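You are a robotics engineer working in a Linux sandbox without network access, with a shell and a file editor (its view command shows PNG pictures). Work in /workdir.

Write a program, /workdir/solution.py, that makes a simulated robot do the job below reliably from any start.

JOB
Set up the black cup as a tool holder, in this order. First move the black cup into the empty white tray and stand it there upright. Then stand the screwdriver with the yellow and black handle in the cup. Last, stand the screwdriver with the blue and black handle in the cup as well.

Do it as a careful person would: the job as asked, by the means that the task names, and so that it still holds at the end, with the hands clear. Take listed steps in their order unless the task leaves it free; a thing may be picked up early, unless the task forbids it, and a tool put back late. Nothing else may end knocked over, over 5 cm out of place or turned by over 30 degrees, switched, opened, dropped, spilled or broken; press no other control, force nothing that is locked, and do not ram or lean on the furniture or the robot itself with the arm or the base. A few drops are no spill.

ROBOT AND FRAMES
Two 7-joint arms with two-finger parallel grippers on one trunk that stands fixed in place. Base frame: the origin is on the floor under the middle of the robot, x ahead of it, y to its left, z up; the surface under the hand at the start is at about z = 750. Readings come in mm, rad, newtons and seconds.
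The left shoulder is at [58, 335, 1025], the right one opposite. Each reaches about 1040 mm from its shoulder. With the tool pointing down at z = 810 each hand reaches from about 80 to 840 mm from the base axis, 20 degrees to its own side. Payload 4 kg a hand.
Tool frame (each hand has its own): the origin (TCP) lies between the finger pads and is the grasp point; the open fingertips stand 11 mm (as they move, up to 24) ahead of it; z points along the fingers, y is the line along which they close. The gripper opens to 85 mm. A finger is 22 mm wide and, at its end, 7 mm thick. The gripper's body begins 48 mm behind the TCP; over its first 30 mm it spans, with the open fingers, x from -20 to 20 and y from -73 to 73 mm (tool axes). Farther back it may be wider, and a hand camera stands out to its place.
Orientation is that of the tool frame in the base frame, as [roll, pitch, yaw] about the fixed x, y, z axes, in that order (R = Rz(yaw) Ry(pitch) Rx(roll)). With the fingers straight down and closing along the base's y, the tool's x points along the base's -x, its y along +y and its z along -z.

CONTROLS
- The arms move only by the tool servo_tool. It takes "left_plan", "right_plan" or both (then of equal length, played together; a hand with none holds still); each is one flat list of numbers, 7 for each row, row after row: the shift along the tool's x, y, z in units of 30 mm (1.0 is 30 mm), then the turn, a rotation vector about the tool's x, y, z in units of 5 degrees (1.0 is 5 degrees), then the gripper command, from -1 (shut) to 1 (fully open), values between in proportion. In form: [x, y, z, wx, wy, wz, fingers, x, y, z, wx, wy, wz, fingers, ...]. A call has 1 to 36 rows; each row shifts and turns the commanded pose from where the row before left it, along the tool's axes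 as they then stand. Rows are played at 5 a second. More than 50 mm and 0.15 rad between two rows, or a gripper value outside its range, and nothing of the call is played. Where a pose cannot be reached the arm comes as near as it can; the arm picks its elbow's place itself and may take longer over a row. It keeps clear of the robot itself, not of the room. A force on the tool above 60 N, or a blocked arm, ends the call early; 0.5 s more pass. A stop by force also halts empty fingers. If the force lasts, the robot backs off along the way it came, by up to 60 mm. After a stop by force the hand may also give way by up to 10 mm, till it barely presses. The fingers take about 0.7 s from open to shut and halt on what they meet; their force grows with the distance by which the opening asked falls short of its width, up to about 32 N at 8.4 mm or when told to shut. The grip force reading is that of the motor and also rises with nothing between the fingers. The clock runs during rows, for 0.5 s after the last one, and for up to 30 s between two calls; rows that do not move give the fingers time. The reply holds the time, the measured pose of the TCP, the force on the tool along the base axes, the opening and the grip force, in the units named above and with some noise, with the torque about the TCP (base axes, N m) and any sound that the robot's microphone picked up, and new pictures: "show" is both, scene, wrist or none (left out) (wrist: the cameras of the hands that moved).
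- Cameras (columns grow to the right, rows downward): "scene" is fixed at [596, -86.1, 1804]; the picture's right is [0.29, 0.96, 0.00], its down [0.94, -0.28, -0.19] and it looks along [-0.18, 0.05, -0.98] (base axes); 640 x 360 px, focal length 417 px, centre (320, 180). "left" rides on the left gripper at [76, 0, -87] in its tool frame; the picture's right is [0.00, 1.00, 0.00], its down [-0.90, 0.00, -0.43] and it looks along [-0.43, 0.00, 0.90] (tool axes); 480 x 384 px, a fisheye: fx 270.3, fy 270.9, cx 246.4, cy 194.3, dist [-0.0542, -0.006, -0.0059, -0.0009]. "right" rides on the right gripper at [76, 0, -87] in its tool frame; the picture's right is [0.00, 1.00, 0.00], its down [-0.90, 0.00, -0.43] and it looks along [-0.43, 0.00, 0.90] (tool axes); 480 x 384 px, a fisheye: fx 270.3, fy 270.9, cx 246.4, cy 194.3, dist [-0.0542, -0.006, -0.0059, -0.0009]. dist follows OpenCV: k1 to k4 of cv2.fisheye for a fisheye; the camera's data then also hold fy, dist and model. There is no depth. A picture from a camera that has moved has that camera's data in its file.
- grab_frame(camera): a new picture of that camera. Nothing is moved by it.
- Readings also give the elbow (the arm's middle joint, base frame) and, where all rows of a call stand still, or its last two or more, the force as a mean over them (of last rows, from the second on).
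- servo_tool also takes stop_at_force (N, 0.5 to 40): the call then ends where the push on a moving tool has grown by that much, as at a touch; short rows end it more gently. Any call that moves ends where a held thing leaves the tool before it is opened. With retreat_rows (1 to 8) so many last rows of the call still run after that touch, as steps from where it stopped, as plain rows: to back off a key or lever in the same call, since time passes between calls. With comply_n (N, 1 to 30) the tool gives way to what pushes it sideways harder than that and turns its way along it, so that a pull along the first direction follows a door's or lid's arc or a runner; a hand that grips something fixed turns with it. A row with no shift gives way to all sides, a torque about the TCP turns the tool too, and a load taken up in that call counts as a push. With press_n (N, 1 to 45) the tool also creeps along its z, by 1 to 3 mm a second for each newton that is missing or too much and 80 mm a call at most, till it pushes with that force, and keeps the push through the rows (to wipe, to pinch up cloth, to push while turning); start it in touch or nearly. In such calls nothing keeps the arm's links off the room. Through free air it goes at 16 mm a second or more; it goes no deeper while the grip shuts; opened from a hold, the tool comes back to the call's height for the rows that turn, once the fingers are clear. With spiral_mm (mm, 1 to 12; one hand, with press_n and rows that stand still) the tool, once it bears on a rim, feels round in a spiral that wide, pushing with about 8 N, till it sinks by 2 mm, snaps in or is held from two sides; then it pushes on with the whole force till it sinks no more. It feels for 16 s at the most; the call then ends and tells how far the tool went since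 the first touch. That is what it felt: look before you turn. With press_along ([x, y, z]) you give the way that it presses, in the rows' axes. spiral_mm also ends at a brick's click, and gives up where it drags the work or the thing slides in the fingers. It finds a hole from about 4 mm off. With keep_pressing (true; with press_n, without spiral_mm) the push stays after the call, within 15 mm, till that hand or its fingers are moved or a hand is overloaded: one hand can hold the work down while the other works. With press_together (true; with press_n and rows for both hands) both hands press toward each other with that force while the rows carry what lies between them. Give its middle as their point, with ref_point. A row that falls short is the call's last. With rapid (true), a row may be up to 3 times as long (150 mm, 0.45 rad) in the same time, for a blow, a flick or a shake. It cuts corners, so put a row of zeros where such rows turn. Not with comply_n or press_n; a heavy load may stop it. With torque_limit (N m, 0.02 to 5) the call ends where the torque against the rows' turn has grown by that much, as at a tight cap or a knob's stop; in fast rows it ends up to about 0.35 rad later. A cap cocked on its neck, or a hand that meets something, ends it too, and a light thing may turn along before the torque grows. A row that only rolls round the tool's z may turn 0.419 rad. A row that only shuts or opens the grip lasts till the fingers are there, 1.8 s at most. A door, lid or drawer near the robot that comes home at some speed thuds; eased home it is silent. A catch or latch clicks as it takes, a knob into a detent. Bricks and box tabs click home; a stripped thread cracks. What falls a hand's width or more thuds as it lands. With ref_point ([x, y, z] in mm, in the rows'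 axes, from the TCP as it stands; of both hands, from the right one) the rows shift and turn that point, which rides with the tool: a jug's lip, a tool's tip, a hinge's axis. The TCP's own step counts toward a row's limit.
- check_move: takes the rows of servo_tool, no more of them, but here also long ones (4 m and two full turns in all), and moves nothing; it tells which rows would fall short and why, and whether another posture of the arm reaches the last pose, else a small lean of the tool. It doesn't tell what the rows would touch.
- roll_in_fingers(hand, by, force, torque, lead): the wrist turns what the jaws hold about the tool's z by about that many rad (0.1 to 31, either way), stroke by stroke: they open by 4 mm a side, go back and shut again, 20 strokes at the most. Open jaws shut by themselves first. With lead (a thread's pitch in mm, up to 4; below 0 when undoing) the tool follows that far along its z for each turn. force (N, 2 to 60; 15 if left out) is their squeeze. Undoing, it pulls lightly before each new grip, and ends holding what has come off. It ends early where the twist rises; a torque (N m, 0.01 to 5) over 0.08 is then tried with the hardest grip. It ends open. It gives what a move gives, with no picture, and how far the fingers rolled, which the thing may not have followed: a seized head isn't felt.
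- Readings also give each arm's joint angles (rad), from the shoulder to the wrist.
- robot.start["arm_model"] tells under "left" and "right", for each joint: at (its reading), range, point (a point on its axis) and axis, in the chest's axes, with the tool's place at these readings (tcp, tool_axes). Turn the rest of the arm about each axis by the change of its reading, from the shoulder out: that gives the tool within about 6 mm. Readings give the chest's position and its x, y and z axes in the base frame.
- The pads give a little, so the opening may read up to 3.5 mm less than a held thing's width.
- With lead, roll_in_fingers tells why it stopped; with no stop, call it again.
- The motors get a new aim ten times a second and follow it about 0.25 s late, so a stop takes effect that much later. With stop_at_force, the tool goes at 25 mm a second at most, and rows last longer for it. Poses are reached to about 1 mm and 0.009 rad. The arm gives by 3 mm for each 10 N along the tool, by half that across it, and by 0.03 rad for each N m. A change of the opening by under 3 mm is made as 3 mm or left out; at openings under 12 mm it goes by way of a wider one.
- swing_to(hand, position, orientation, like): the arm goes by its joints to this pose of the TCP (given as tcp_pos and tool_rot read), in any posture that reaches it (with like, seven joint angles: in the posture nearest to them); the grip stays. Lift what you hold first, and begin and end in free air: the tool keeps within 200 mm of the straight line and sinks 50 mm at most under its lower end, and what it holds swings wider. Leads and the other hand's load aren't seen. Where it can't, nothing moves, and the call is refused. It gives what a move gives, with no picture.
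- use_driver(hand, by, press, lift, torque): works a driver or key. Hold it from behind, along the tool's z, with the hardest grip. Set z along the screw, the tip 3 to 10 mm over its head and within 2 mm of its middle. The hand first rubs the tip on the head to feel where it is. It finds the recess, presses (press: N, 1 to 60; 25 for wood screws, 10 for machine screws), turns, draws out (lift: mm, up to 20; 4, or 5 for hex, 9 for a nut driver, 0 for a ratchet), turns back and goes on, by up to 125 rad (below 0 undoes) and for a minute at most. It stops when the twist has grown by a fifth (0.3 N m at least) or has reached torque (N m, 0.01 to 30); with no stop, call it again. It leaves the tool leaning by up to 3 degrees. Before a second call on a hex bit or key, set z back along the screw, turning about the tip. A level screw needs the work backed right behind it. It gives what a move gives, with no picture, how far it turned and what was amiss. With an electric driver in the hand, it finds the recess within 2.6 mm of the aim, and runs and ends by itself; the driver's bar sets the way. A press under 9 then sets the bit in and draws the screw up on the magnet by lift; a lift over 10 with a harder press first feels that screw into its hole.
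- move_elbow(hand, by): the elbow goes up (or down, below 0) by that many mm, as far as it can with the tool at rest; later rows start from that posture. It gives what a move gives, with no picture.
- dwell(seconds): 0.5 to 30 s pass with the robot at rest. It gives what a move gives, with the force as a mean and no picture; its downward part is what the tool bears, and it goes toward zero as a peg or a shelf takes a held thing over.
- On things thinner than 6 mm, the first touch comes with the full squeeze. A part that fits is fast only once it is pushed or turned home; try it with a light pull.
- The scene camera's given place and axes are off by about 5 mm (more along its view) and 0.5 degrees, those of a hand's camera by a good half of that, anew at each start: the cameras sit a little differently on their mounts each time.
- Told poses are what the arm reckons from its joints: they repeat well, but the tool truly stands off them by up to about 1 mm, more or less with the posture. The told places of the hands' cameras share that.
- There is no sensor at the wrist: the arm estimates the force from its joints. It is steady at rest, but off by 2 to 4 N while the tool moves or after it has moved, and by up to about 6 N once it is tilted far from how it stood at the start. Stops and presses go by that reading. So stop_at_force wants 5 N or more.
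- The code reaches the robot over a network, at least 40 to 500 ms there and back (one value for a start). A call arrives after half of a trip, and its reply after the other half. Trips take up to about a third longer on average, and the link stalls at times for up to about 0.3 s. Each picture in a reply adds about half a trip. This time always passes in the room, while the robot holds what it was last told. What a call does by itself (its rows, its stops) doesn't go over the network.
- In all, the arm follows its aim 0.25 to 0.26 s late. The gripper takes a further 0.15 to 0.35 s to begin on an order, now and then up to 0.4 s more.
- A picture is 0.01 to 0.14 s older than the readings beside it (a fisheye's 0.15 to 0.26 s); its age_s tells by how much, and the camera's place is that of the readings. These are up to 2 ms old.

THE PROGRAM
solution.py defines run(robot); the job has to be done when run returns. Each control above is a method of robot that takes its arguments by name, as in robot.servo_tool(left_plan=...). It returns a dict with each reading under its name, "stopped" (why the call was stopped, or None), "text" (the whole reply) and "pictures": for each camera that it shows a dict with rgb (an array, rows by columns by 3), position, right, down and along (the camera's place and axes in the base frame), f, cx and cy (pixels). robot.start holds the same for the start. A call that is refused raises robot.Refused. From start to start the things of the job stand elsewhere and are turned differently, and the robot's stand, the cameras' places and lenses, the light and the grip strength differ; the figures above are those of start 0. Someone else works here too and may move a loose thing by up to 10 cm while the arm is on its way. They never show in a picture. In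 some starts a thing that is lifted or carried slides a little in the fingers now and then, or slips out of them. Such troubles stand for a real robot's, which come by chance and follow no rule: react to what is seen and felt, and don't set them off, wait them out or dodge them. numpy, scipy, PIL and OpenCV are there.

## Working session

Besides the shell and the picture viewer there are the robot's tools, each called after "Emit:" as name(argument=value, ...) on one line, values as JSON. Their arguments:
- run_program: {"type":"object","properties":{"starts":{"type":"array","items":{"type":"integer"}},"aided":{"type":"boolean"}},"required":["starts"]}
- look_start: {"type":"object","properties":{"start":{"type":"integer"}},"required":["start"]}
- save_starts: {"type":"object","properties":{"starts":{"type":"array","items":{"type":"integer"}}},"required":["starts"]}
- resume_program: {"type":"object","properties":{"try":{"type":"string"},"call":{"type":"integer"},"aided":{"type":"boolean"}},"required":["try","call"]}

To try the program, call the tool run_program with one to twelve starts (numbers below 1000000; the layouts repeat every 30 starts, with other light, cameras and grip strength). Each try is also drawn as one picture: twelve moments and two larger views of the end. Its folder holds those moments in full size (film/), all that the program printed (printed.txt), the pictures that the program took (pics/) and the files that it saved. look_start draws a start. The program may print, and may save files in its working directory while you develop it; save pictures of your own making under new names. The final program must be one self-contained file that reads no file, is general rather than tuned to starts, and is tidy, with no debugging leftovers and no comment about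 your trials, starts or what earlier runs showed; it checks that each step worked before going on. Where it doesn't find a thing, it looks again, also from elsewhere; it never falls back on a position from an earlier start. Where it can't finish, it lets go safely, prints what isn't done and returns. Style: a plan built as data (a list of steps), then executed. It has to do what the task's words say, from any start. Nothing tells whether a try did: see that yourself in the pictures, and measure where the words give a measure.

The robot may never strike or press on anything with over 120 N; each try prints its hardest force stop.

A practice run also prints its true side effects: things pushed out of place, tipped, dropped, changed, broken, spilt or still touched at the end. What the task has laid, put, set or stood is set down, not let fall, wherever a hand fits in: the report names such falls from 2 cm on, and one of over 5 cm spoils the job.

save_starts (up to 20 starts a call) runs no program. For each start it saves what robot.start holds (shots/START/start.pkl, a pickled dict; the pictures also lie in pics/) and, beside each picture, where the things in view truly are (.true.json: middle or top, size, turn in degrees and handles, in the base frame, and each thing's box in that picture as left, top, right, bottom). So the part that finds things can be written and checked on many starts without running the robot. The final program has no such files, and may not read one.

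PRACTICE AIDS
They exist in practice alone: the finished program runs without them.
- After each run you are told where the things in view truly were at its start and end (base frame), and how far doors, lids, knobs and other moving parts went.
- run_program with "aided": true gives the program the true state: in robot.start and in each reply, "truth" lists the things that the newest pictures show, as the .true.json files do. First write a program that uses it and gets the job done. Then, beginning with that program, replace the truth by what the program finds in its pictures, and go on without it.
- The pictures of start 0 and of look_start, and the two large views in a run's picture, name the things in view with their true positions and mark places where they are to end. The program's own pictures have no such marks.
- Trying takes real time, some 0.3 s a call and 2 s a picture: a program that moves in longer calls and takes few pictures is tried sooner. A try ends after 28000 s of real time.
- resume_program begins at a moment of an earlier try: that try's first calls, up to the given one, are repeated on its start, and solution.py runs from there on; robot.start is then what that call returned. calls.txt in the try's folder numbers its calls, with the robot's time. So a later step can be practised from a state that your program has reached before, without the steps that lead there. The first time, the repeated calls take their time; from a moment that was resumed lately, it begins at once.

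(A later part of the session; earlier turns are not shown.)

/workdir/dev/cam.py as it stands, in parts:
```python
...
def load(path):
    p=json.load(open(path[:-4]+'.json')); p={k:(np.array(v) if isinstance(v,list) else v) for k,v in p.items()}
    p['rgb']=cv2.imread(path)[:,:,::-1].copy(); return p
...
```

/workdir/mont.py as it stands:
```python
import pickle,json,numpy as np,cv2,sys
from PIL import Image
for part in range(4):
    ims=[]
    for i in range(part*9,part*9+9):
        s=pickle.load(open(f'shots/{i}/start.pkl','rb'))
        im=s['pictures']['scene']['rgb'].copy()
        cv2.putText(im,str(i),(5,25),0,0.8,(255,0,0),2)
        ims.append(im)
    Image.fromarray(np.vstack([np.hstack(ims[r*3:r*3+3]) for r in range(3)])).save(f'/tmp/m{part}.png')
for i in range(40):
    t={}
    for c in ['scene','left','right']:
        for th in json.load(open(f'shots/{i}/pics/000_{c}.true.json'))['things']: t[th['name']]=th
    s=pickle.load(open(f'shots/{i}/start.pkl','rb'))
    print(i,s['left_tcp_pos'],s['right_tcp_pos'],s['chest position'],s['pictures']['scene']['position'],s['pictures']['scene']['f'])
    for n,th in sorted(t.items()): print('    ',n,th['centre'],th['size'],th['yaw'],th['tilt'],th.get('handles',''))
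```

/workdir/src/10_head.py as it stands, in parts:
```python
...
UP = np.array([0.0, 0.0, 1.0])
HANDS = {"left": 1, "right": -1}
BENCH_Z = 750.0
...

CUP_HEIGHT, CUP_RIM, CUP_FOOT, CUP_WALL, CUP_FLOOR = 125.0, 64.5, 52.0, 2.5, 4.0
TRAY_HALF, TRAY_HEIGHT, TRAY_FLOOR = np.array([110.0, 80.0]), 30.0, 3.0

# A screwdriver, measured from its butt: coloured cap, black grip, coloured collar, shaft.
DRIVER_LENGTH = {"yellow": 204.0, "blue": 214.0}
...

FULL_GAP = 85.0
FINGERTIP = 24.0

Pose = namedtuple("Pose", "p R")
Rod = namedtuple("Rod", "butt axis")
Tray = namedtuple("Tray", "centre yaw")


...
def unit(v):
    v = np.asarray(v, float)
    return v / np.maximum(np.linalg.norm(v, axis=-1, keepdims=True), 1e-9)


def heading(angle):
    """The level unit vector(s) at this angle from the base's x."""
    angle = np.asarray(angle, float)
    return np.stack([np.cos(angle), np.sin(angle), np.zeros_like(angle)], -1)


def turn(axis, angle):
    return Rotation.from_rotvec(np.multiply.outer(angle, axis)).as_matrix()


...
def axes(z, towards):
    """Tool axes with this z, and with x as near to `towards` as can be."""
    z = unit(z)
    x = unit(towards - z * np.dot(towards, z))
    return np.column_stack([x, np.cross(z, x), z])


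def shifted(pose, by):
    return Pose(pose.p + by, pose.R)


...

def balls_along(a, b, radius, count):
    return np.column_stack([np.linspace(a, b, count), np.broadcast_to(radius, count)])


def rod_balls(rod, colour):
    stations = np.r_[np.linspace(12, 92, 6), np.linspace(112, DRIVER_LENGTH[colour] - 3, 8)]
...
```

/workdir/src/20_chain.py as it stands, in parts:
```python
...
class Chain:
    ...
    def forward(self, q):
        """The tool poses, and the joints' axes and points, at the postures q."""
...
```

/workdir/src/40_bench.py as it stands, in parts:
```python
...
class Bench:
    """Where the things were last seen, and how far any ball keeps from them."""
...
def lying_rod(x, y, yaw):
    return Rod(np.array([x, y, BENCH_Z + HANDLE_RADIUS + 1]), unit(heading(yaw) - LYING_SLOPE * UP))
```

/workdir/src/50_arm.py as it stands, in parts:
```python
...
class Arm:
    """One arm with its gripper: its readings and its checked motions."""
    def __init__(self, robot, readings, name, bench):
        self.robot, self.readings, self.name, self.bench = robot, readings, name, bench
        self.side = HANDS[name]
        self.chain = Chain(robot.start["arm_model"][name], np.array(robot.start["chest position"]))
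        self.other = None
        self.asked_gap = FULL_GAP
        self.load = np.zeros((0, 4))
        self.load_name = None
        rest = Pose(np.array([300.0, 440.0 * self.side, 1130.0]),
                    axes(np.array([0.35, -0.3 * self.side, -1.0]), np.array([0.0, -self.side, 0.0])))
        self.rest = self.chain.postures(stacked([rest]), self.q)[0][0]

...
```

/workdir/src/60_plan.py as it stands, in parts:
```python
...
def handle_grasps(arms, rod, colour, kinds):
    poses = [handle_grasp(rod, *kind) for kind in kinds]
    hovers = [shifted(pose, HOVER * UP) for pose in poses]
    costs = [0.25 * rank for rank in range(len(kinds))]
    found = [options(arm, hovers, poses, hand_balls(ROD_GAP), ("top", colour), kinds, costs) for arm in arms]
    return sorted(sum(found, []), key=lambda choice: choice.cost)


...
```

```bash
cd /workdir && cat src/60_plan.py dev/proto.py dev/cam.py dev/showlog.py dev/mont.py
```

```text
# ---------------------------------------------------------------- choosing grasps and ways

CUP_GAP, ROD_GAP, LET_GO_GAP = 44.0, 62.0, 52.0
GRIP_STATION = 38.0
HOVER = 75.0
LEAN = np.radians(20)

Choice = namedtuple("Choice", "cost arm q hover pose extra")


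def options(arm, hovers, poses, balls, without, extras, costs):
    """The candidates that the arm can swing to and go straight on from, the best first."""
    hover, pose = stacked(hovers), stacked(poses)
    q, good = arm.chain.postures(hover, arm.q)
    end, reached, strain = arm.chain.follow(q, [pose])
    gap = np.minimum(arm.clearance(end, balls, without), arm.clearance((q + end) / 2, balls, without))
    cost = np.asarray(costs) + strain + 0.08 * np.abs(q - arm.q).max(1) + 3 * np.exp(-np.maximum(gap, -20) / 10)
    return [Choice(cost[i], arm, q[i], hovers[i], poses[i], (extras[i], gap[i]))
            for i in np.argsort(cost) if good[i] and reached[i]]


def rim_grasp(cup, angle, tilt, way):
    """A pinch of the cup's wall, the tool leaning by `tilt` along the rim with its camera on top."""
    out, along = heading(angle), way * heading(angle + np.pi / 2)
    depth = min(6.0, 15 * np.cos(tilt) - 13.5 * np.sin(tilt) - 3)
    p = cup + (CUP_RIM - 2.5) * out - 11 * np.sin(tilt) * along + (CUP_HEIGHT - depth) * UP
    return Pose(p, axes(np.sin(tilt) * along - np.cos(tilt) * UP, along))


def hover_over(pose, height=HOVER):
    return shifted(pose, height * unit(UP - pose.R[:, 2]))


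def cup_grasps(arms, cup):
    kinds = list(product(np.radians(np.arange(0, 360, 15)), np.radians([0, 15, 25, 35, 42, 48, 53, 58, 63]), (-1, 1)))
    poses = [rim_grasp(cup, *kind) for kind in kinds]
    hovers = [hover_over(pose) for pose in poses]
    costs = [2.5 * tilt ** 2 for _, tilt, _ in kinds]
    found = [options(arm, hovers, poses, hand_balls(CUP_GAP), ("cup",), kinds, costs) for arm in arms]
    return sorted(sum(found, []), key=lambda choice: choice.cost)


def cup_way(bench, start):
    """Corners for the cup's foot from `start` to over the tray: low, and round the fixtures if it can be."""
    vias = np.array([(x, y, 0.0) for x in range(400, 950, 40) for y in range(-280, 300, 40)])
    vias = np.vstack([(start + bench.tray.centre) / 2, vias])
    parts = np.linspace(0, 1, 14)[:, None]
    ways = []
    for height, toll in ((55.0, 0.0), (FIXTURE_Z - BENCH_Z + 25, 300.0)):
        first, last = np.r_[start[:2], BENCH_Z + height], np.r_[bench.tray.centre[:2], BENCH_Z + height]
        vias[:, 2] = BENCH_Z + height
        path = np.concatenate([first + parts * (vias[:, None] - first), last + parts * (vias[:, None] - last)], 1)
        gap = bench.to_fixtures(path) - CUP_RIM if not toll else np.full(path.shape[:2], 50.0)
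        wanted = np.minimum(25, np.minimum(gap[:, :1], gap[:, 14:15]))
        cost = (toll + level_distance(vias, first) + level_distance(vias, last)
                + 20 * np.maximum(wanted - gap, 0).sum(1) + 0.1 * np.abs(level_distance(vias, first) - level_distance(vias, last)))
        ways.append((cost.min(), [first, vias[cost.argmin()].copy(), last]))
    return min(ways, key=lambda way: way[0])[1]


def carried(grasp, foot, to, yaw):
    """The tool's pose when the cup that it holds is taken from `foot` to `to` and turned by `yaw`."""
    spin = turn(UP, yaw)
    return Pose(to + spin @ (grasp.p - foot), spin @ grasp.R)


def cup_carry(arm, q, grasp, foot, way):
    """The poses that take the held cup along the way with the least strain, or None."""
    first, via, last = way
    low = np.r_[last[:2], BENCH_Z + TRAY_FLOOR]
    stops = [(first, 0), ((first + via) / 2, 0.25), (via, 0.5), ((via + last) / 2, 0.75), (last, 1), (low, 1)]
    yaws = np.radians(np.arange(-120, 121, 15))
    paths = [[carried(grasp, foot, to, part * yaw) for to, part in stops] for yaw in yaws]
    end, good, strain = arm.chain.follow(np.tile(q, (len(yaws), 1)), [stacked(leg) for leg in zip(*paths)])
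    good &= arm.clearance(end, hand_balls(CUP_GAP), ("cup",)) > 5
    cost = np.where(good, strain + arm.chain.strain(end) + 0.3 * yaws ** 2, np.inf)
    return paths[cost.argmin()][:-1] if good.any() else None


def handle_grasp(rod, tilt, way=1):
    """A grasp of a lying handle, the tool leaning by `tilt` toward the tip; `way` 1 has the camera on that side."""
    along = unit(rod.axis * [1, 1, 0])
    R = axes(np.sin(tilt) * along - np.cos(tilt) * UP, way * along)
    reach = (FINGERTIP * np.cos(tilt) + 11 * np.sin(tilt) + 3 - HANDLE_RADIUS) / np.cos(tilt)
    return Pose(rod.butt + GRIP_STATION * rod.axis - reach * R[:, 2], R)


def handle_grasps(arms, rod, colour, kinds):
    poses = [handle_grasp(rod, *kind) for kind in kinds]
    hovers = [shifted(pose, HOVER * UP) for pose in poses]
    costs = [0.25 * rank for rank in range(len(kinds))]
    found = [options(arm, hovers, poses, hand_balls(ROD_GAP), ("top", colour), kinds, costs) for arm in arms]
    return sorted(sum(found, []), key=lambda choice: choice.cost)


def in_tool(pose, rod):
    return Rod(pose.R.T @ (rod.butt - pose.p), pose.R.T @ rod.axis)


def in_base(pose, rod):
    return Rod(pose.p + pose.R @ rod.butt, pose.R @ rod.axis)


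def holding_at(held, rod, below):
    """The tool's pose that puts the held screwdriver at `rod`, with the fingers pointing toward `below`."""
    R = axes(rod.axis, below) @ axes(held.axis, np.array([0.0, 0.0, 1.0])).T
    return Pose(rod.butt - R @ held.butt, R)


def standing_rod(cup, colour, angle):
    """A screwdriver on its tip in the cup, leaning toward `angle`, its handle just short of the rim."""
    toward = heading(angle)
    axis = -np.sin(LEAN) * toward - np.cos(LEAN) * UP
    at_rim = cup + CUP_HEIGHT * UP + (CUP_RIM - CUP_WALL - 3 - HANDLE_RADIUS / np.cos(LEAN)) * toward
    tip = at_rim + (CUP_HEIGHT - CUP_FLOOR) / np.cos(LEAN) * axis
    return Rod(tip - DRIVER_LENGTH[colour] * axis, axis)


def standing_pose(cup, colour, held, angle, roll):
    rod = standing_rod(cup, colour, angle)
    return holding_at(held, rod, turn(rod.axis, roll) @ heading(angle))


def standings(arm, colour, held):
    """Ways to stand the held screwdriver in the cup, the best first."""
    bench = arm.bench
    kinds = list(product(np.radians(np.arange(0, 360, 15)), np.radians([0, -25, 25, -50, 50])))
    poses = [standing_pose(bench.cup, colour, held, *kind) for kind in kinds]
    hovers = [shifted(pose, (CUP_HEIGHT + 25) * UP) for pose in poses]
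    handle = rod_balls(held, colour)[:6]
    beside = bench.clearance(to_base(stacked(poses), handle[:, :3]), handle[:, 3], ("cup", colour))
    costs = np.array([0.8 * roll ** 2 for _, roll in kinds]) + 3 * np.exp(-np.maximum(beside, -20) / 10)
    found = options(arm, hovers, poses, hand_balls(LET_GO_GAP), (colour,), kinds, costs)
    return [choice for choice in found if choice.extra[1] > 2]


GRID_CORNER=np.array([150.,-800.]); GRID_STEP=4.0
import pickle
np.set_printoptions(precision=1,suppress=True,linewidth=200)
class P:
    def __init__(s,robot):
        s.robot=robot; s.bench=Bench(); s.rd=dict(robot.start); s.T={}; s.log=[]
        s.arms=[Arm(robot,s.rd,n,s.bench) for n in HANDS]; s.arms[0].other,s.arms[1].other=s.arms[1],s.arms[0]
        s.take(robot.start)
        m=np.ones((275,400),bool); X,Y=np.meshgrid(150+4*np.arange(275),-800+4*np.arange(400),indexing='ij')
        s.m=m; s.XY=X,Y; s.fix()
    def fix(s):
        X,Y=s.XY; h=s.T.get('tester hood',{'centre':[723,-265]})['centre']
        m=(abs(X-h[0]-5)<62)&(Y>h[1]-190)&(Y<h[1]+120)
        if 'board tray' in s.T: c=s.T['board tray']['centre']; m|=(abs(X-c[0])<90)&(abs(Y-c[1])<113)
        s.bench.fixture_distance=4*(ndimage.distance_transform_edt(~m)-ndimage.distance_transform_edt(m)); s.bench.front=h[0]-55
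    def take(s,r):
        for t in r.get('truth',[]): s.T[t['name']]=t
        b=s.bench; c=s.T['cup']; b.cup=np.array(c['centre'])-[0,0,62.5]
        t=s.T['parts tray']; b.tray=Tray(np.r_[t['centre'][:2],750.],np.radians(t['yaw']+90))
        for col,n in (('yellow','cross screwdriver'),('blue','flat screwdriver')):
            t=s.T[n]; a=unit(np.array(t['centre'])-t['handles'][0])
            b.rods[col]=Rod(np.array(t['centre'])-a*DRIVER_LENGTH[col]/2+[0,0,1.5*(t['centre'][2]<770)],a) if t['centre'][2]>770 else lying_rod(*(np.array(t['centre'])-heading(np.radians(t['yaw']))*DRIVER_LENGTH[col]/2)[:2],np.radians(t['yaw']))
    def look(s,tag,*cams):
        for c in cams:
            r=s.robot.grab_frame(camera=c); s.take(r)
            s.log.append(dict(tag=tag,cam=c,pic=r['pictures'][c],truth=r['truth'],rd={k:v for k,v in s.rd.items() if k not in('pictures','truth')}))
        print('  [%s] t=%.1f'%(tag,s.rd['time_s']),*['%s %s y%s t%s;'%(n[:5],s.T[n]['centre'],s.T[n]['yaw'],s.T[n]['tilt']) for n in ('cup','parts tray','cross screwdriver','flat screwdriver')])
    def st(s,a,tag): print('  ',tag,a.pose.p,'gap',a.gap,s.rd[a.name+'_finger_force'],'F',s.rd[a.name+'_wrist_force'],'q',np.round(a.q,2).tolist(),s.rd['stopped'],[l for l in s.rd['text'].split('\n') if l.split(':')[0] not in s.robot.start and 'joints allow' not in l])
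    def cup(s):
        b=s.bench
        for tries in range(3):
            way=cup_way(b,b.cup)
            for ch in cup_grasps(s.arms,b.cup)[:30]:
                q=ch.arm.chain.follow(ch.q[None],[stacked([ch.pose])])[0][0]
                path=cup_carry(ch.arm,q,ch.pose,b.cup,way)
                if path: break
            a=ch.arm; print('cup grasp',a.name,np.degrees(ch.extra[0][:2]),ch.extra,ch.cost,way)
            a.other.park(); a.grip(CUP_GAP); a.swing(ch.q); old=b.cup.copy(); s.look('cup_hover',a.name,'scene'); s.st(a,'hover')
            if level_distance(old,b.cup)<3: break
            print('CUP MOVED')
        print('reach',a.reaches(ch.pose,*path))
        a.glide(hover_over(ch.pose,35)); a.feel(ch.pose); s.st(a,'down'); a.grip(0); s.st(a,'shut'); s.look('cup_shut',a.name)
        a.glide(path[0],step=12); s.st(a,'lift'); s.look('cup_lift',a.name,a.other.name)
        a.glide(*path[1:],step=20); s.st(a,'over'); s.look('cup_over',a.name,a.other.name,'scene')
        end=shifted(path[-1],np.r_[(b.tray.centre-b.cup)[:2],0]); a.glide(end)
        h=way[2][2]-753
        a.feel(shifted(end,-UP*(h-12))); a.feel(shifted(end,-UP*(h+8)),step=2.5,force=6); s.st(a,'set'); print('   nominal z',end.p[2]-h); s.look('cup_set',a.name)
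        a.grip(CUP_GAP); a.glide(hover_over(a.pose,110)); s.look('cup_done',a.name,a.other.name,'scene')
    def rod(s,col):
        b=s.bench
        for tries in range(3):
            G=[g for g in handle_grasps(s.arms,b.rods[col],col,[(np.radians(t),1) for t in (45,38,30)]) if g.extra[1]>5]
            if not G: print('NO DIRECT',col); return
            ch=G[0]; a=ch.arm; print(col,'grasp',a.name,ch.extra,ch.cost)
            a.other.park(); a.grip(ROD_GAP); a.swing(ch.q); old=b.rods[col]; s.look(col+'_hover',a.name,'scene')
            if level_distance(old.butt,b.rods[col].butt)<3: break
            print('ROD MOVED')
        a.glide(shifted(ch.pose,30*UP)); a.feel(ch.pose); s.st(a,'down'); a.grip(0); s.st(a,'shut'); s.look(col+'_shut',a.name)
        held=in_tool(a.pose,b.rods[col]); a.load=rod_balls(held,col); a.load_name=col
        a.glide(shifted(ch.hover,60*UP),step=15); s.st(a,'lift'); s.look(col+'_lift',a.name); print('   held',held,in_tool(a.pose,b.rods[col]))
        ch=standings(a,col,held)[0]; print(col,'stand',np.degrees(ch.extra[0]),ch.extra[1],ch.cost)
        a.swing(ch.q); s.st(a,'above'); s.look(col+'_above',a.name,a.other.name,'scene'); held=in_tool(a.pose,b.rods[col]); print('   held',held)
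        pose=standing_pose(b.cup,col,held,*ch.extra[0])
        a.glide(shifted(pose,145*UP),shifted(pose,60*UP)); s.look(col+'_mid',a.name)
        a.feel(shifted(pose,12*UP)); a.feel(shifted(pose,-12*UP),step=2.5,force=6); s.st(a,'set'); print('   nominal',pose.p); s.look(col+'_set',a.name)
        a.grip(LET_GO_GAP); a.load=np.zeros((0,4)); a.load_name=None; s.look(col+'_open',a.name)
        a.glide(hover_over(a.pose,110),step=15); s.look(col+'_done',a.name,a.other.name,'scene')
def run(robot):
    s=P(robot)
    try:
        for a in s.arms: a.park()
        s.look('survey','scene','left','right'); s.fix()
        s.cup(); s.rod('yellow'); s.rod('blue')
        for a in s.arms: a.park()
        s.look('end','scene','left','right')
    except (Trouble,robot.Refused) as e:
        print('TROUBLE',repr(e)); [s.st(a,'now') for a in s.arms]; s.look('trouble','scene','left','right')
    finally:
        pickle.dump(s.log,open('log.pkl','wb'))
import numpy as np, cv2, json
def load(path):
    p=json.load(open(path[:-4]+'.json')); p={k:(np.array(v) if isinstance(v,list) else v) for k,v in p.items()}
    p['rgb']=cv2.imread(path)[:,:,::-1].copy(); return p
def project(p,X):
    d=np.asarray(X,float)-p['position']
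    x,y,z=d@p['right'],d@p['down'],d@p['along']
    if p.get('model')=='fisheye':
        r=np.hypot(x,y)+1e-9; th=np.arctan2(r,z); k=p['dist']; t2=th*th
        s=th*(1+t2*(k[0]+t2*(k[1]+t2*(k[2]+t2*k[3]))))/r
        return np.stack([p['cx']+p['f']*x*s,p['cy']+p['fy']*y*s],-1)
    return np.stack([p['cx']+p['f']*x/z,p['cy']+p['f']*y/z],-1)
def plane(p,o,a,b,ra,rb,res):
    A,B=np.meshgrid(np.arange(*ra,res),np.arange(*rb,res))
    uv=project(p,np.asarray(o)+A[...,None]*np.asarray(a)+B[...,None]*np.asarray(b)).astype(np.float32)
    return cv2.remap(p['rgb'],uv[...,0],uv[...,1],cv2.INTER_CUBIC)
def ray(p,u,v):
    if p.get('model')=='fisheye':
        x,y=(u-p['cx'])/p['f'],(v-p['cy'])/p['fy']; rd=np.hypot(x,y); th=rd; k=p['dist']
        for _ in range(20):
            t2=th*th; th=rd/(1+t2*(k[0]+t2*(k[1]+t2*(k[2]+t2*k[3]))))
        d=np.array([x/rd*np.sin(th),y/rd*np.sin(th),np.cos(th)])
    else: d=np.array([(u-p['cx'])/p['f'],(v-p['cy'])/p['f'],1])
    d=d[0]*p['right']+d[1]*p['down']+d[2]*p['along']; return d/np.linalg.norm(d)
def tri(obs):
    A=np.zeros((3,3));b=np.zeros(3)
    for p,u,v in obs:
        d=ray(p,u,v); M=np.eye(3)-np.outer(d,d); A+=M; b+=M@p['position']
    X=np.linalg.solve(A,b); return X.round(0),[round(float(np.linalg.norm(project(p,X)-[u,v])),1) for p,u,v in obs]
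def onz(p,u,v,z):
    d=ray(p,u,v); return (p['position']+d*(z-p['position'][2])/d[2]).round(0)
import sys,pickle,cv2,numpy as np; sys.path.insert(0,'/workdir/dev')
from mont import mont
L=pickle.load(open(sys.argv[1]+'/log.pkl','rb')); cols=int(sys.argv[2]); sc=float(sys.argv[3]); sel=sys.argv[4:]
ims=[]
for i,e in enumerate(L):
    if not sel or any(s==str(i) or s==e['tag'] or s==e['tag']+':'+e['cam'] for s in sel):
        im=e['pic']['rgb'][:,:,::-1].copy()
        if e['cam']=='scene': im=cv2.resize(im,(480,270),interpolation=cv2.INTER_AREA)
        cv2.putText(im,'%d %s %s'%(i,e['tag'],e['cam']),(5,15),0,0.5,(0,0,255),1); ims.append(im)
mont(ims,cols,sc,0.75)
import sys,numpy as np,cv2,glob
def mont(files,cols,scale=1.0,gamma=1.0,out='/tmp/v.png'):
    ims=[]
    for f in files:
        im=cv2.imread(f) if isinstance(f,str) else f
        im=(255*(im/255.)**gamma).astype(np.uint8)
        im=cv2.resize(im,None,fx=scale,fy=scale,interpolation=cv2.INTER_CUBIC if scale>1 else cv2.INTER_AREA)
        if isinstance(f,str): cv2.putText(im,f.split('/')[-1][:-4],(5,15),0,0.5,(0,0,255),1)
        ims.append(im)
    H=max(i.shape[0] for i in ims);W=max(i.shape[1] for i in ims)
    rows=(len(ims)+cols-1)//cols
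    M=np.zeros((rows*H,cols*W,3),np.uint8)
    for k,im in enumerate(ims):
        M[k//cols*H:k//cols*H+im.shape[0],k%cols*W:k%cols*W+im.shape[1]]=im
    cv2.imwrite(out,M)
if __name__=='__main__':
    mont(sys.argv[4:],int(sys.argv[1]),float(sys.argv[2]),float(sys.argv[3]))
```

```bash
cd /workdir && python3 dev/mont.py 3 0.85 0.7 $(for i in 0 1 2 3 4 5 6 7 8 9 10 11; do echo shots/$i/pics/000_scene.png; done) && cat shots/0/pics/000_scene.true.json | head -c 2500; python3 -c "
import pickle
d=pickle.load(open('shots/0/start.pkl','rb')); print(d.keys()); print({k:(v if k!='rgb' else v.shape) for k,v in d['pictures']['left'].items()})"
```

```text
{"time_s": 0.0, "things": [{"name": "cup", "centre": [669.0, -11.0, 813.0], "size": [130.0, 130.0, 125.0], "yaw": -175.0, "tilt": 0, "foot_top_z": [750.0, 875.0], "box": [329, 254, 390, 316]}, {"name": "parts tray", "centre": [435.0, 6.0, 765.0], "size": [160.0, 220.0, 30.0], "yaw": 73.0, "tilt": 0, "foot_top_z": [750.0, 780.0], "box": [301, 144, 367, 233]}, {"name": "cross screwdriver", "centre": [506.0, 297.0, 765.0], "size": [204.0, 34.0, 31.0], "yaw": -37.0, "tilt": 0, "foot_top_z": [750.0, 781.0], "handles": [[461.0, 331.0, 765.0]], "box": [438, 146, 470, 221]}, {"name": "flat screwdriver", "centre": [491.0, -217.0, 765.0], "size": [214.0, 34.0, 31.0], "yaw": 7.0, "tilt": 0, "foot_top_z": [750.0, 781.0], "handles": [[431.0, -225.0, 765.0]], "box": [232, 194, 271, 276]}]}dict_keys(['stopped', 'text', 'time_s', 'left_tcp_pos', 'left_tool_rot', 'left_wrist_force', 'left_ft_torque', 'left_finger_gap', 'left_finger_force', 'left_joint angles', 'left_elbow', 'right_tcp_pos', 'right_tool_rot', 'right_wrist_force', 'right_ft_torque', 'right_finger_gap', 'right_finger_force', 'right_joint angles', 'right_elbow', 'chest position',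 'chest axes', 'pictures', 'arm_model'])
{'position': array([ 344.3,  188.2, 1192. ]), 'right': array([-0.0016,  1.    , -0.0015]), 'down': array([0.9035, 0.0021, 0.4285]), 'along': array([ 4.285e-01, -7.000e-04, -9.035e-01]), 'f': 270.3, 'cx': 246.4, 'cy': 194.3, 'fy': 270.9, 'dist': array([-0.0542, -0.006 , -0.0059, -0.0009]), 'model': 'fisheye', 'age_s': 0.232, 'rgb': (384, 480, 3)}
```

View /tmp/v.png

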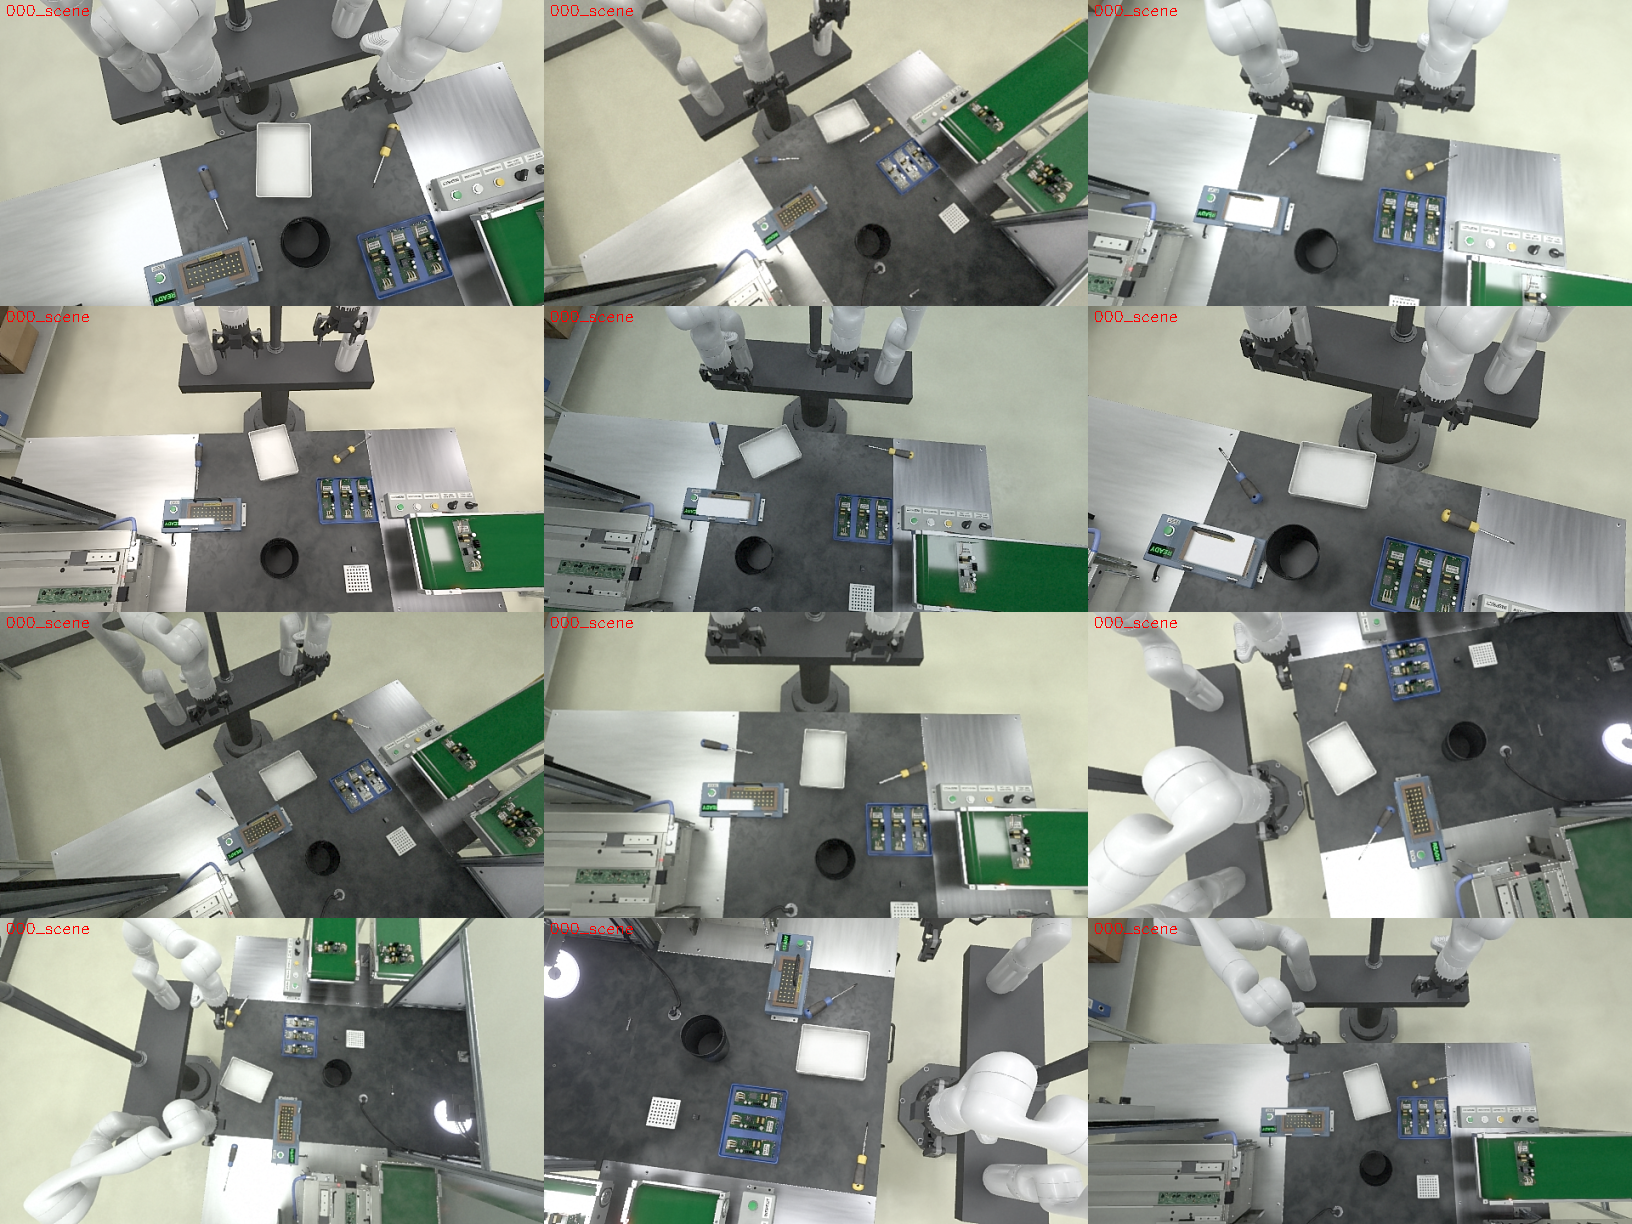

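```bash
cd /workdir && python3 - <<'E'
import pickle
for r in ('007_start0','007_start1'):
    L=pickle.load(open(f'runs/{r}/log.pkl','rb')); print(r,[(i,e['tag'],e['cam']) for i,e in enumerate(L)])
print(L[-1]['truth'])
E
python3 dev/showlog.py runs/007_start0 4 0.85 survey cup_hover cup_shut cup_lift cup_over cup_done yellow_hover yellow_shut
```

```text
007_start0 [(0, 'survey', 'scene'), (1, 'survey', 'left'), (2, 'survey', 'right'), (3, 'cup_hover', 'right'), (4, 'cup_hover', 'scene'), (5, 'cup_shut', 'right'), (6, 'cup_lift', 'right'), (7, 'cup_lift', 'left'), (8, 'cup_over', 'right'), (9, 'cup_over', 'left'), (10, 'cup_over', 'scene'), (11, 'cup_set', 'right'), (12, 'cup_done', 'right'), (13, 'cup_done', 'left'), (14, 'cup_done', 'scene'), (15, 'yellow_hover', 'left'), (16, 'yellow_hover', 'scene'), (17, 'yellow_shut', 'left'), (18, 'trouble', 'scene'), (19, 'trouble', 'left'), (20, 'trouble', 'right')]
007_start1 [(0, 'survey', 'scene'), (1, 'survey', 'left'), (2, 'survey', 'right'), (3, 'cup_hover', 'right'), (4, 'cup_hover', 'scene'), (5, 'cup_shut', 'right'), (6, 'cup_lift', 'right'), (7, 'cup_lift', 'left'), (8, 'cup_over', 'right'), (9, 'cup_over', 'left'), (10, 'cup_over', 'scene'), (11, 'cup_set', 'right'), (12, 'cup_done', 'right'), (13, 'cup_done', 'left'), (14, 'cup_done', 'scene'), (15, 'blue_hover', 'right'), (16, 'blue_hover', 'scene'), (17, 'blue_shut', 'right'), (18, 'blue_lift', 'right'), (19, 'blue_above', 'right'), (20, 'blue_above', 'left'), (21, 'blue_above', 'scene'), (22, 'blue_mid', 'right'), (23, 'blue_set', 'right'), (24, 'blue_open', 'right'), (25, 'blue_done', 'right'), (26, 'blue_done', 'left'), (27, 'blue_done', 'scene'), (28, 'end', 'scene'), (29, 'end', 'left'), (30, 'end', 'right')]
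[{'name': 'cup', 'centre': [490.0, 141.0, 817.0], 'size': [130.0, 130.0, 125.0], 'yaw': 180.0, 'tilt': 0, 'foot_top_z': [754.0, 879.0]}, {'name': 'parts tray', 'centre': [489.0, 140.0, 765.0], 'size': [160.0, 220.0, 30.0], 'yaw': -10.0, 'tilt': 0, 'foot_top_z': [750.0, 780.0]}, {'name': 'cross screwdriver', 'centre': [622.0, 240.0, 765.0], 'size': [204.0, 34.0, 31.0], 'yaw': -90.0, 'tilt': 0, 'foot_top_z': [750.0, 781.0], 'handles': [[622.0, 296.0, 765.0]]}, {'name': 'flat screwdriver', 'centre': [488.0, 179.0, 861.0], 'size': [214.0, 34.0, 31.0], 'yaw': -90.0, 'tilt': 67, 'foot_top_z': [756.0, 966.0], 'handles': [[488.0, 203.0, 916.0]]}]
```

View /tmp/v.png

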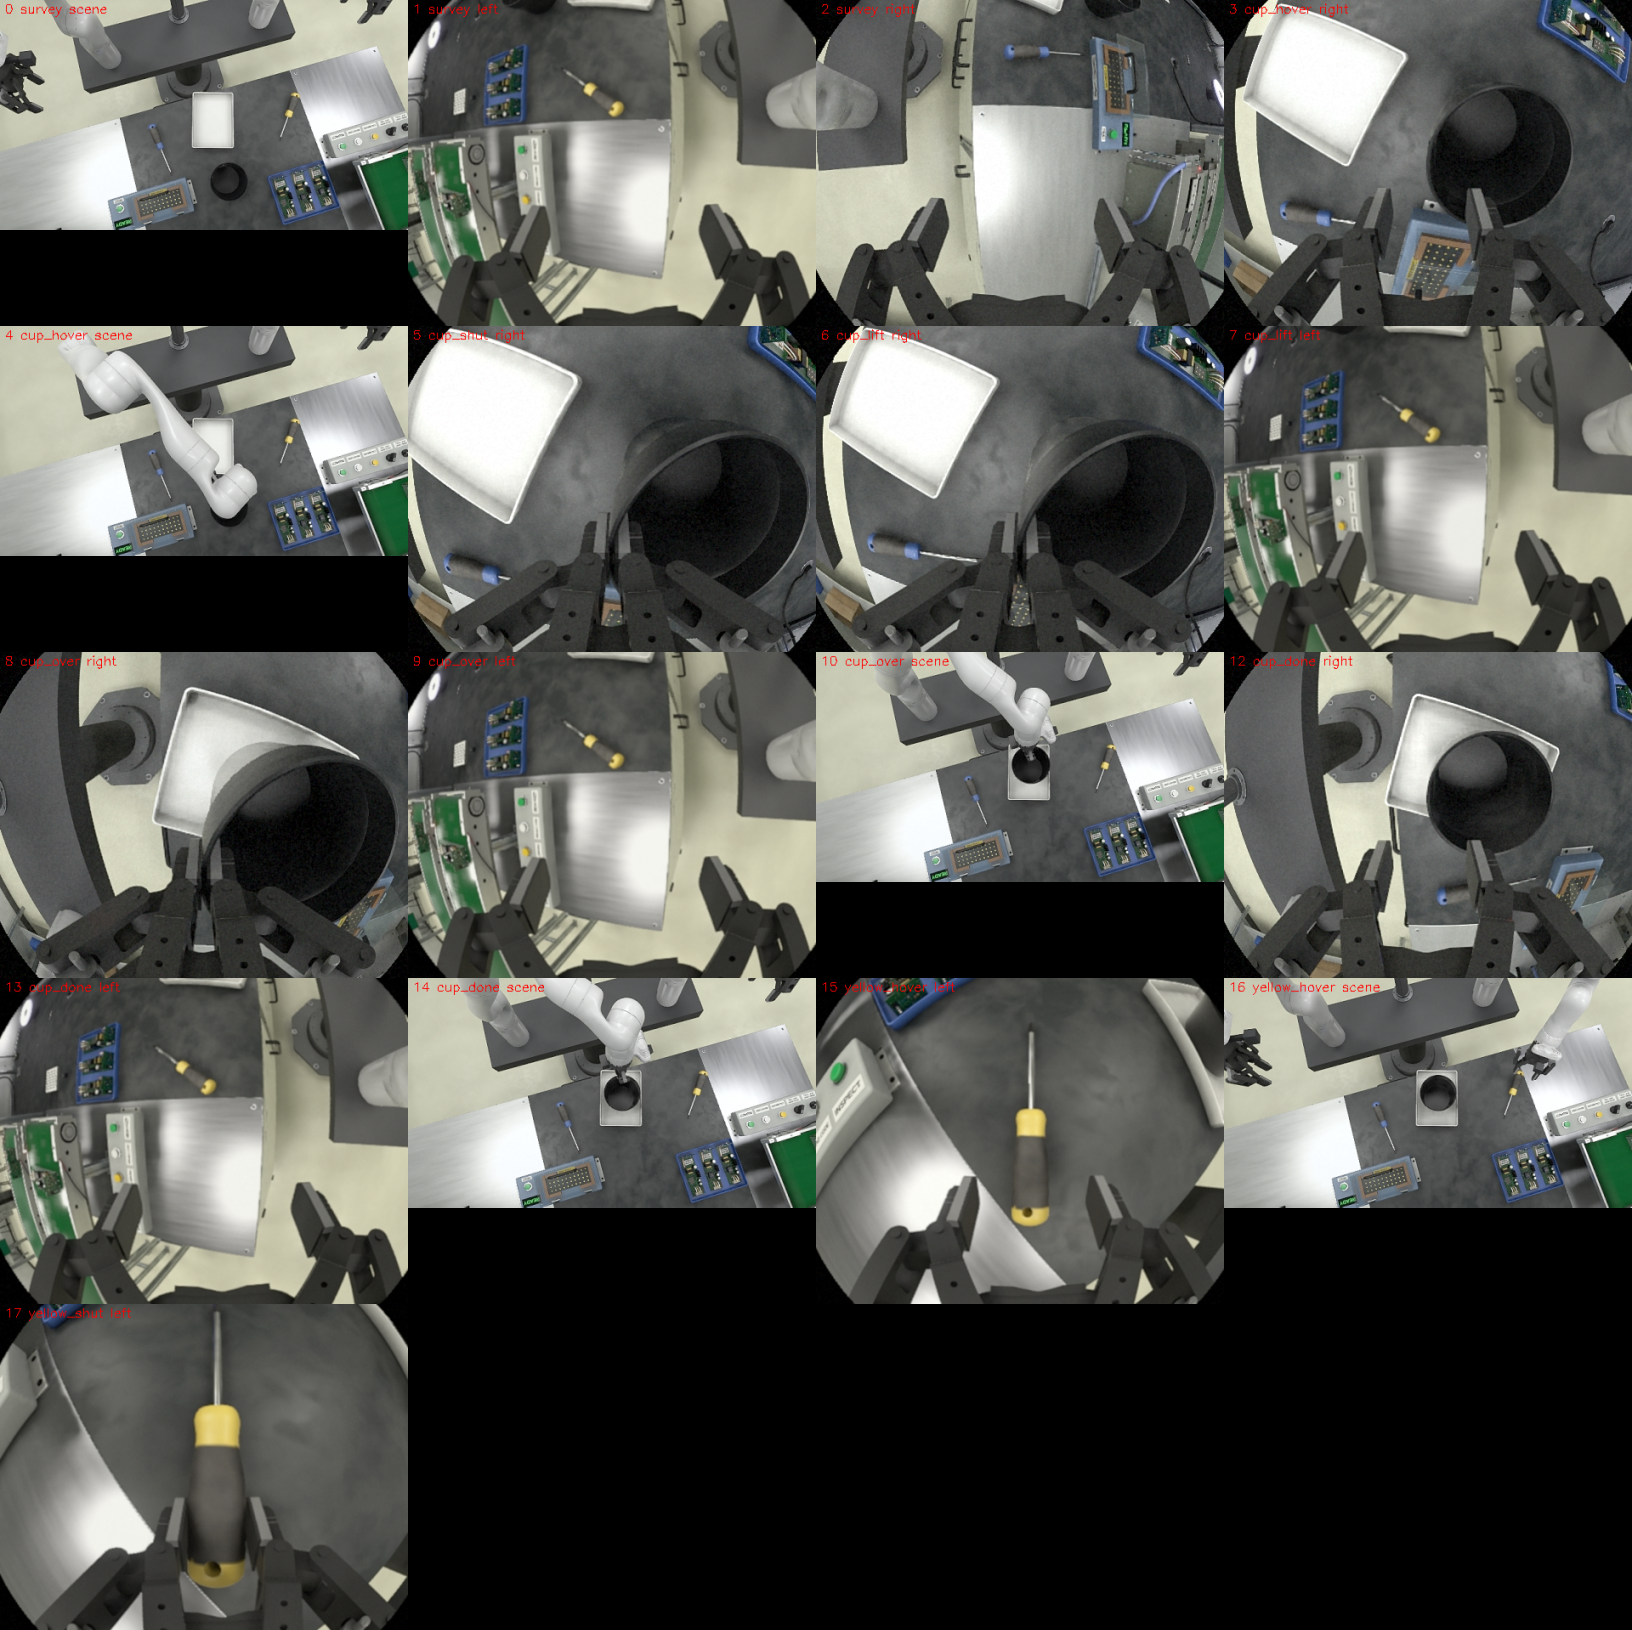

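```bash
cd /workdir && python3 - <<'E'
import re
s=open('src/10_head.py').read()
s=s.replace('''def balls_along(a, b, radius, count):
    return np.column_stack([np.linspace(a, b, count), np.broadcast_to(radius, count)])


''','')
s=s.replace("125.0, 64.5, 52.0, 2.5, 4.0","125.0, 64.5, 52.0, 2.5, 3.0").replace("30.0, 3.0\n","30.0, 4.0\n")
s=s.replace('''FULL_GAP = 85.0
FINGERTIP = 24.0
''','''FULL_GAP = 85.0
FINGERTIP = 24.0
CAMERA_AT, CAMERA_TILT = np.array([76.0, 0.0, -87.0]), 0.443

# The part of the bench that is searched and mapped.
GRID_CORNER, GRID_STEP, GRID_SHAPE = np.array([150.0, -800.0]), 4.0, (275, 400)
''')
s=s.replace('''def shifted(pose, by):''','''def aimed(eye, target):
    """The tool's pose that puts the hand's camera at `eye`, looking at `target`."""
    sight = unit(np.subtract(target, eye))
    R = axes(sight, -sight * [1, 1, 0] - [0.2, 0, 0]) @ turn(np.array([0.0, 1.0, 0.0]), CAMERA_TILT)
    return Pose(eye - R @ CAMERA_AT, R)


def shifted(pose, by):''')
open('src/10_head.py','w').write(s)
s=open('src/50_arm.py').read()
s=s.replace('''        rest = Pose(np.array([300.0, 440.0 * self.side, 1130.0]),
                    axes(np.array([0.35, -0.3 * self.side, -1.0]), np.array([0.0, -self.side, 0.0])))
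''','''        rest = aimed([230.0, 480.0 * self.side, 1230.0], [520.0, 200.0 * self.side, BENCH_Z])
''')
open('src/50_arm.py','w').write(s)
E
cat > dev/off.py <<'E'
import pickle,json,sys,time,glob
exec(''.join(open(f).read() for f in sorted(glob.glob('/workdir/src/[1-6]*.py'))))
np.set_printoptions(precision=1,suppress=True,linewidth=200)
class Fake: pass
def truth(n):
    T={}
    for c in ('left','right','scene'):
        for t in json.load(open(f'/workdir/shots/{n}/pics/000_{c}.true.json'))['things']: T[t['name']]=t
    return T
NAMES={'yellow':'cross screwdriver','blue':'flat screwdriver'}
def true_rod(t,col):
    a=unit(np.array(t['centre'])-t['handles'][0])
    if t['centre'][2]>770: return Rod(np.array(t['centre'])-a*DRIVER_LENGTH[col]/2,a)
    return lying_rod(*(np.array(t['centre'])-heading(np.radians(t['yaw']))*DRIVER_LENGTH[col]/2)[:2],np.radians(t['yaw']))
def true_fix(b,T):
    X,Y=np.meshgrid(150+4*np.arange(275),-800+4*np.arange(400),indexing='ij')
    h=T.get('tester hood',{'centre':[723,-265]})['centre']
    m=(abs(X-h[0]-5)<62)&(Y>h[1]-190)&(Y<h[1]+120)
    c=T['board tray']['centre'] if 'board tray' in T else [h[0]+40,h[1]+520]
    m|=(abs(X-c[0])<90)&(abs(Y-c[1])<113)
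    b.fixture_distance=4*(ndimage.distance_transform_edt(~m)-ndimage.distance_transform_edt(m)); b.front=h[0]-55
def setup(n):
    r=Fake(); r.start=pickle.load(open(f'/workdir/shots/{n}/start.pkl','rb')); b=Bench(); rd=dict(r.start); T=truth(n)
    arms=[Arm(r,rd,k,b) for k in HANDS]; arms[0].other,arms[1].other=arms[1],arms[0]
    for a in arms: rd[a.name+'_joint angles']=a.rest
    b.cup=np.array(T['cup']['centre'])-[0,0,62.5]; t=T['parts tray']; b.tray=Tray(np.r_[t['centre'][:2],750.],np.radians(t['yaw']+90))
    for col,k in NAMES.items(): b.rods[col]=true_rod(T[k],col)
    true_fix(b,T); return b,arms,T
E
cat > /tmp/t1.py <<'E'
exec(open('/workdir/dev/off.py').read())
b,arms,T=setup(0)
for a in arms: print(np.round(a.rest,2).tolist(),a.chain.forward(a.rest[None])[0],a.chain.forward(a.rest[None])[2][0,[3,5]])
K=[(45,1),(38,1),(30,1),(20,1),(10,1),(0,1),(30,-1),(15,-1),(0,-1),(-15,1)]
for n in range(30):
    b,arms,T=setup(n); b.cup=b.tray.centre+4*UP
    for col in NAMES:
        G=handle_grasps(arms,b.rods[col],col,[(np.radians(t),w) for t,w in K])
        best={}
        for g in G:
            k=(round(np.degrees(g.extra[0][0])),g.extra[0][1]); best[k]=max(best.get(k,-99),g.extra[1])
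        if max(best.get(k,-99) for k in K[:3])<15: print(n,col,b.rods[col].butt,T[NAMES[col]]['yaw'],'front',b.front,[int(best.get(k,-99)) for k in K])
E
time python3 /tmp/t1.py
```

```text
[-0.62, -0.12, 0.06, 1.63, -0.27, 1.69, -1.92] Pose(p=array([[ 303.2,  419.1, 1164.5]]), R=array([[[-0.8,  0.6,  0.1],
        [ 0.5,  0.8, -0.3],
        [-0.2, -0.1, -1. ]]])) [[  16.7  305.7 1442.5]
 [ 265.7  496.8 1461.8]]
[-0.62, -0.12, 0.06, 1.63, -0.27, 1.69, -1.92] Pose(p=array([[ 303.2, -419.1, 1164.5]]), R=array([[[-0.8, -0.6,  0.1],
        [-0.5,  0.8,  0.3],
        [-0.2,  0.1, -1. ]]])) [[  16.8 -305.5 1442.6]
 [ 265.6 -496.8 1461.7]]
1 yellow [622. 342. 767.] -90.0 front 668.0 [-20, -22, -23, -23, -23, -23, -23, -23, -23, -23]
2 blue [ 357.  -127.2  767. ] -40.0 front 618.0 [0, 2, 6, 13, 22, 29, 6, 17, 29, 32]
4 blue [ 373.3 -411.5  767. ] 24.0 front 668.0 [-99, -99, -99, 104, 103, 98, -99, 103, 98, 85]
5 blue [ 618.4 -264.5  767. ] -127.0 front 668 [-99, -26, -12, -3, 5, 14, -35, -8, 8, 16]
7 yellow [639.4 423.2 767. ] -69.0 front 668 [-44, -40, -37, -38, -38, -38, -37, -38, -38, -40]
8 yellow [593.7 358.7 767. ] -116.0 front 668 [-10, -5, 5, 18, 24, 31, 5, 21, 31, 39]
8 blue [ 644.  -187.7  767. ] -133.0 front 668 [-99, -99, -36, -26, -18, -4, -36, -23, -24, 5]
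10 blue [ 705.5 -112.4  767. ] -138.0 front 668 [-99, -99, -99, -99, -41, -49, -99, -99, -49, -50]
12 blue [ 597.  -479.2  767. ] 83.0 front 668.0 [-58, -62, -45, -8, -9, -10, -45, -8, -10, -12]
15 blue [ 303.4 -328.5  767. ] 70.0 front 518.0 [-99, -99, -99, -99, 16, 53, -99, -99, 53, 97]
16 yellow [702.1 221.5 767. ] 169.0 front 668.0 [-99, -99, -99, -99, -50, -43, -99, -61, -39, -26]
16 blue [ 558.9 -570.2  767. ] 68.0 front 668.0 [-15, -5, -4, -16, -21, 21, -4, -26, -2, 12]
17 yellow [621.4 412.8 767. ] -142.0 front 668 [-99, -99, -36, 2, 11, 19, -36, 3, 19, 28]
17 blue [ 600.2 -469.3  767. ] 141.0 front 668 [-99, -99, -99, 18, 30, 39, -25, 4, 28, 47]
19 blue [ 307.3 -313.9  767. ] -31.0 front 668 [-17, -11, 4, 37, 45, 66, 4, 58, 66, 71]
21 yellow [640.6 203.5 767. ] 145.0 front 668 [-99, -99, -99, -22, -3, 13, -99, -42, -22, 26]
24 yellow [392.8 365.4 767. ] -7.0 front 718.0 [-99, -99, -99, -99, 115, 107, -99, 117, -99, 84]
24 blue [ 678.7 -221.5  767. ] -156.0 front 718.0 [-99, -99, -99, -21, 0, 18, -99, -44, -20, 43]
25 yellow [594.4 460.9 767. ] -88.0 front 668 [-72, -66, -28, -4, -4, -5, -27, -4, -5, -5]
25 blue [ 671.  -415.9  767. ] 172.0 front 668 [-99, -99, -99, -51, -43, -25, -99, -48, -39, 4]
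26 yellow [602.   69.3 767. ] 166.0 front 668.0 [-99, -99, -99, 82, 88, 89, -99, 86, 89, 90]
28 yellow [576.9 493.9 767. ] -113.0 front 668 [-99, -86, -51, -3, 28, 32, -51, 21, 32, 38]
29 yellow [595.8 503.9 767. ] -160.0 front 668 [-99, -99, -31, 16, 35, 53, -31, 3, 31, 69]
29 blue [ 607.4 -368.5  767. ] 127.0 front 668 [-47, -29, -3, 7, 16, 25, -35, -5, 19, 34]
real	0m8.524s
user	0m7.968s
sys	0m0.639s
```

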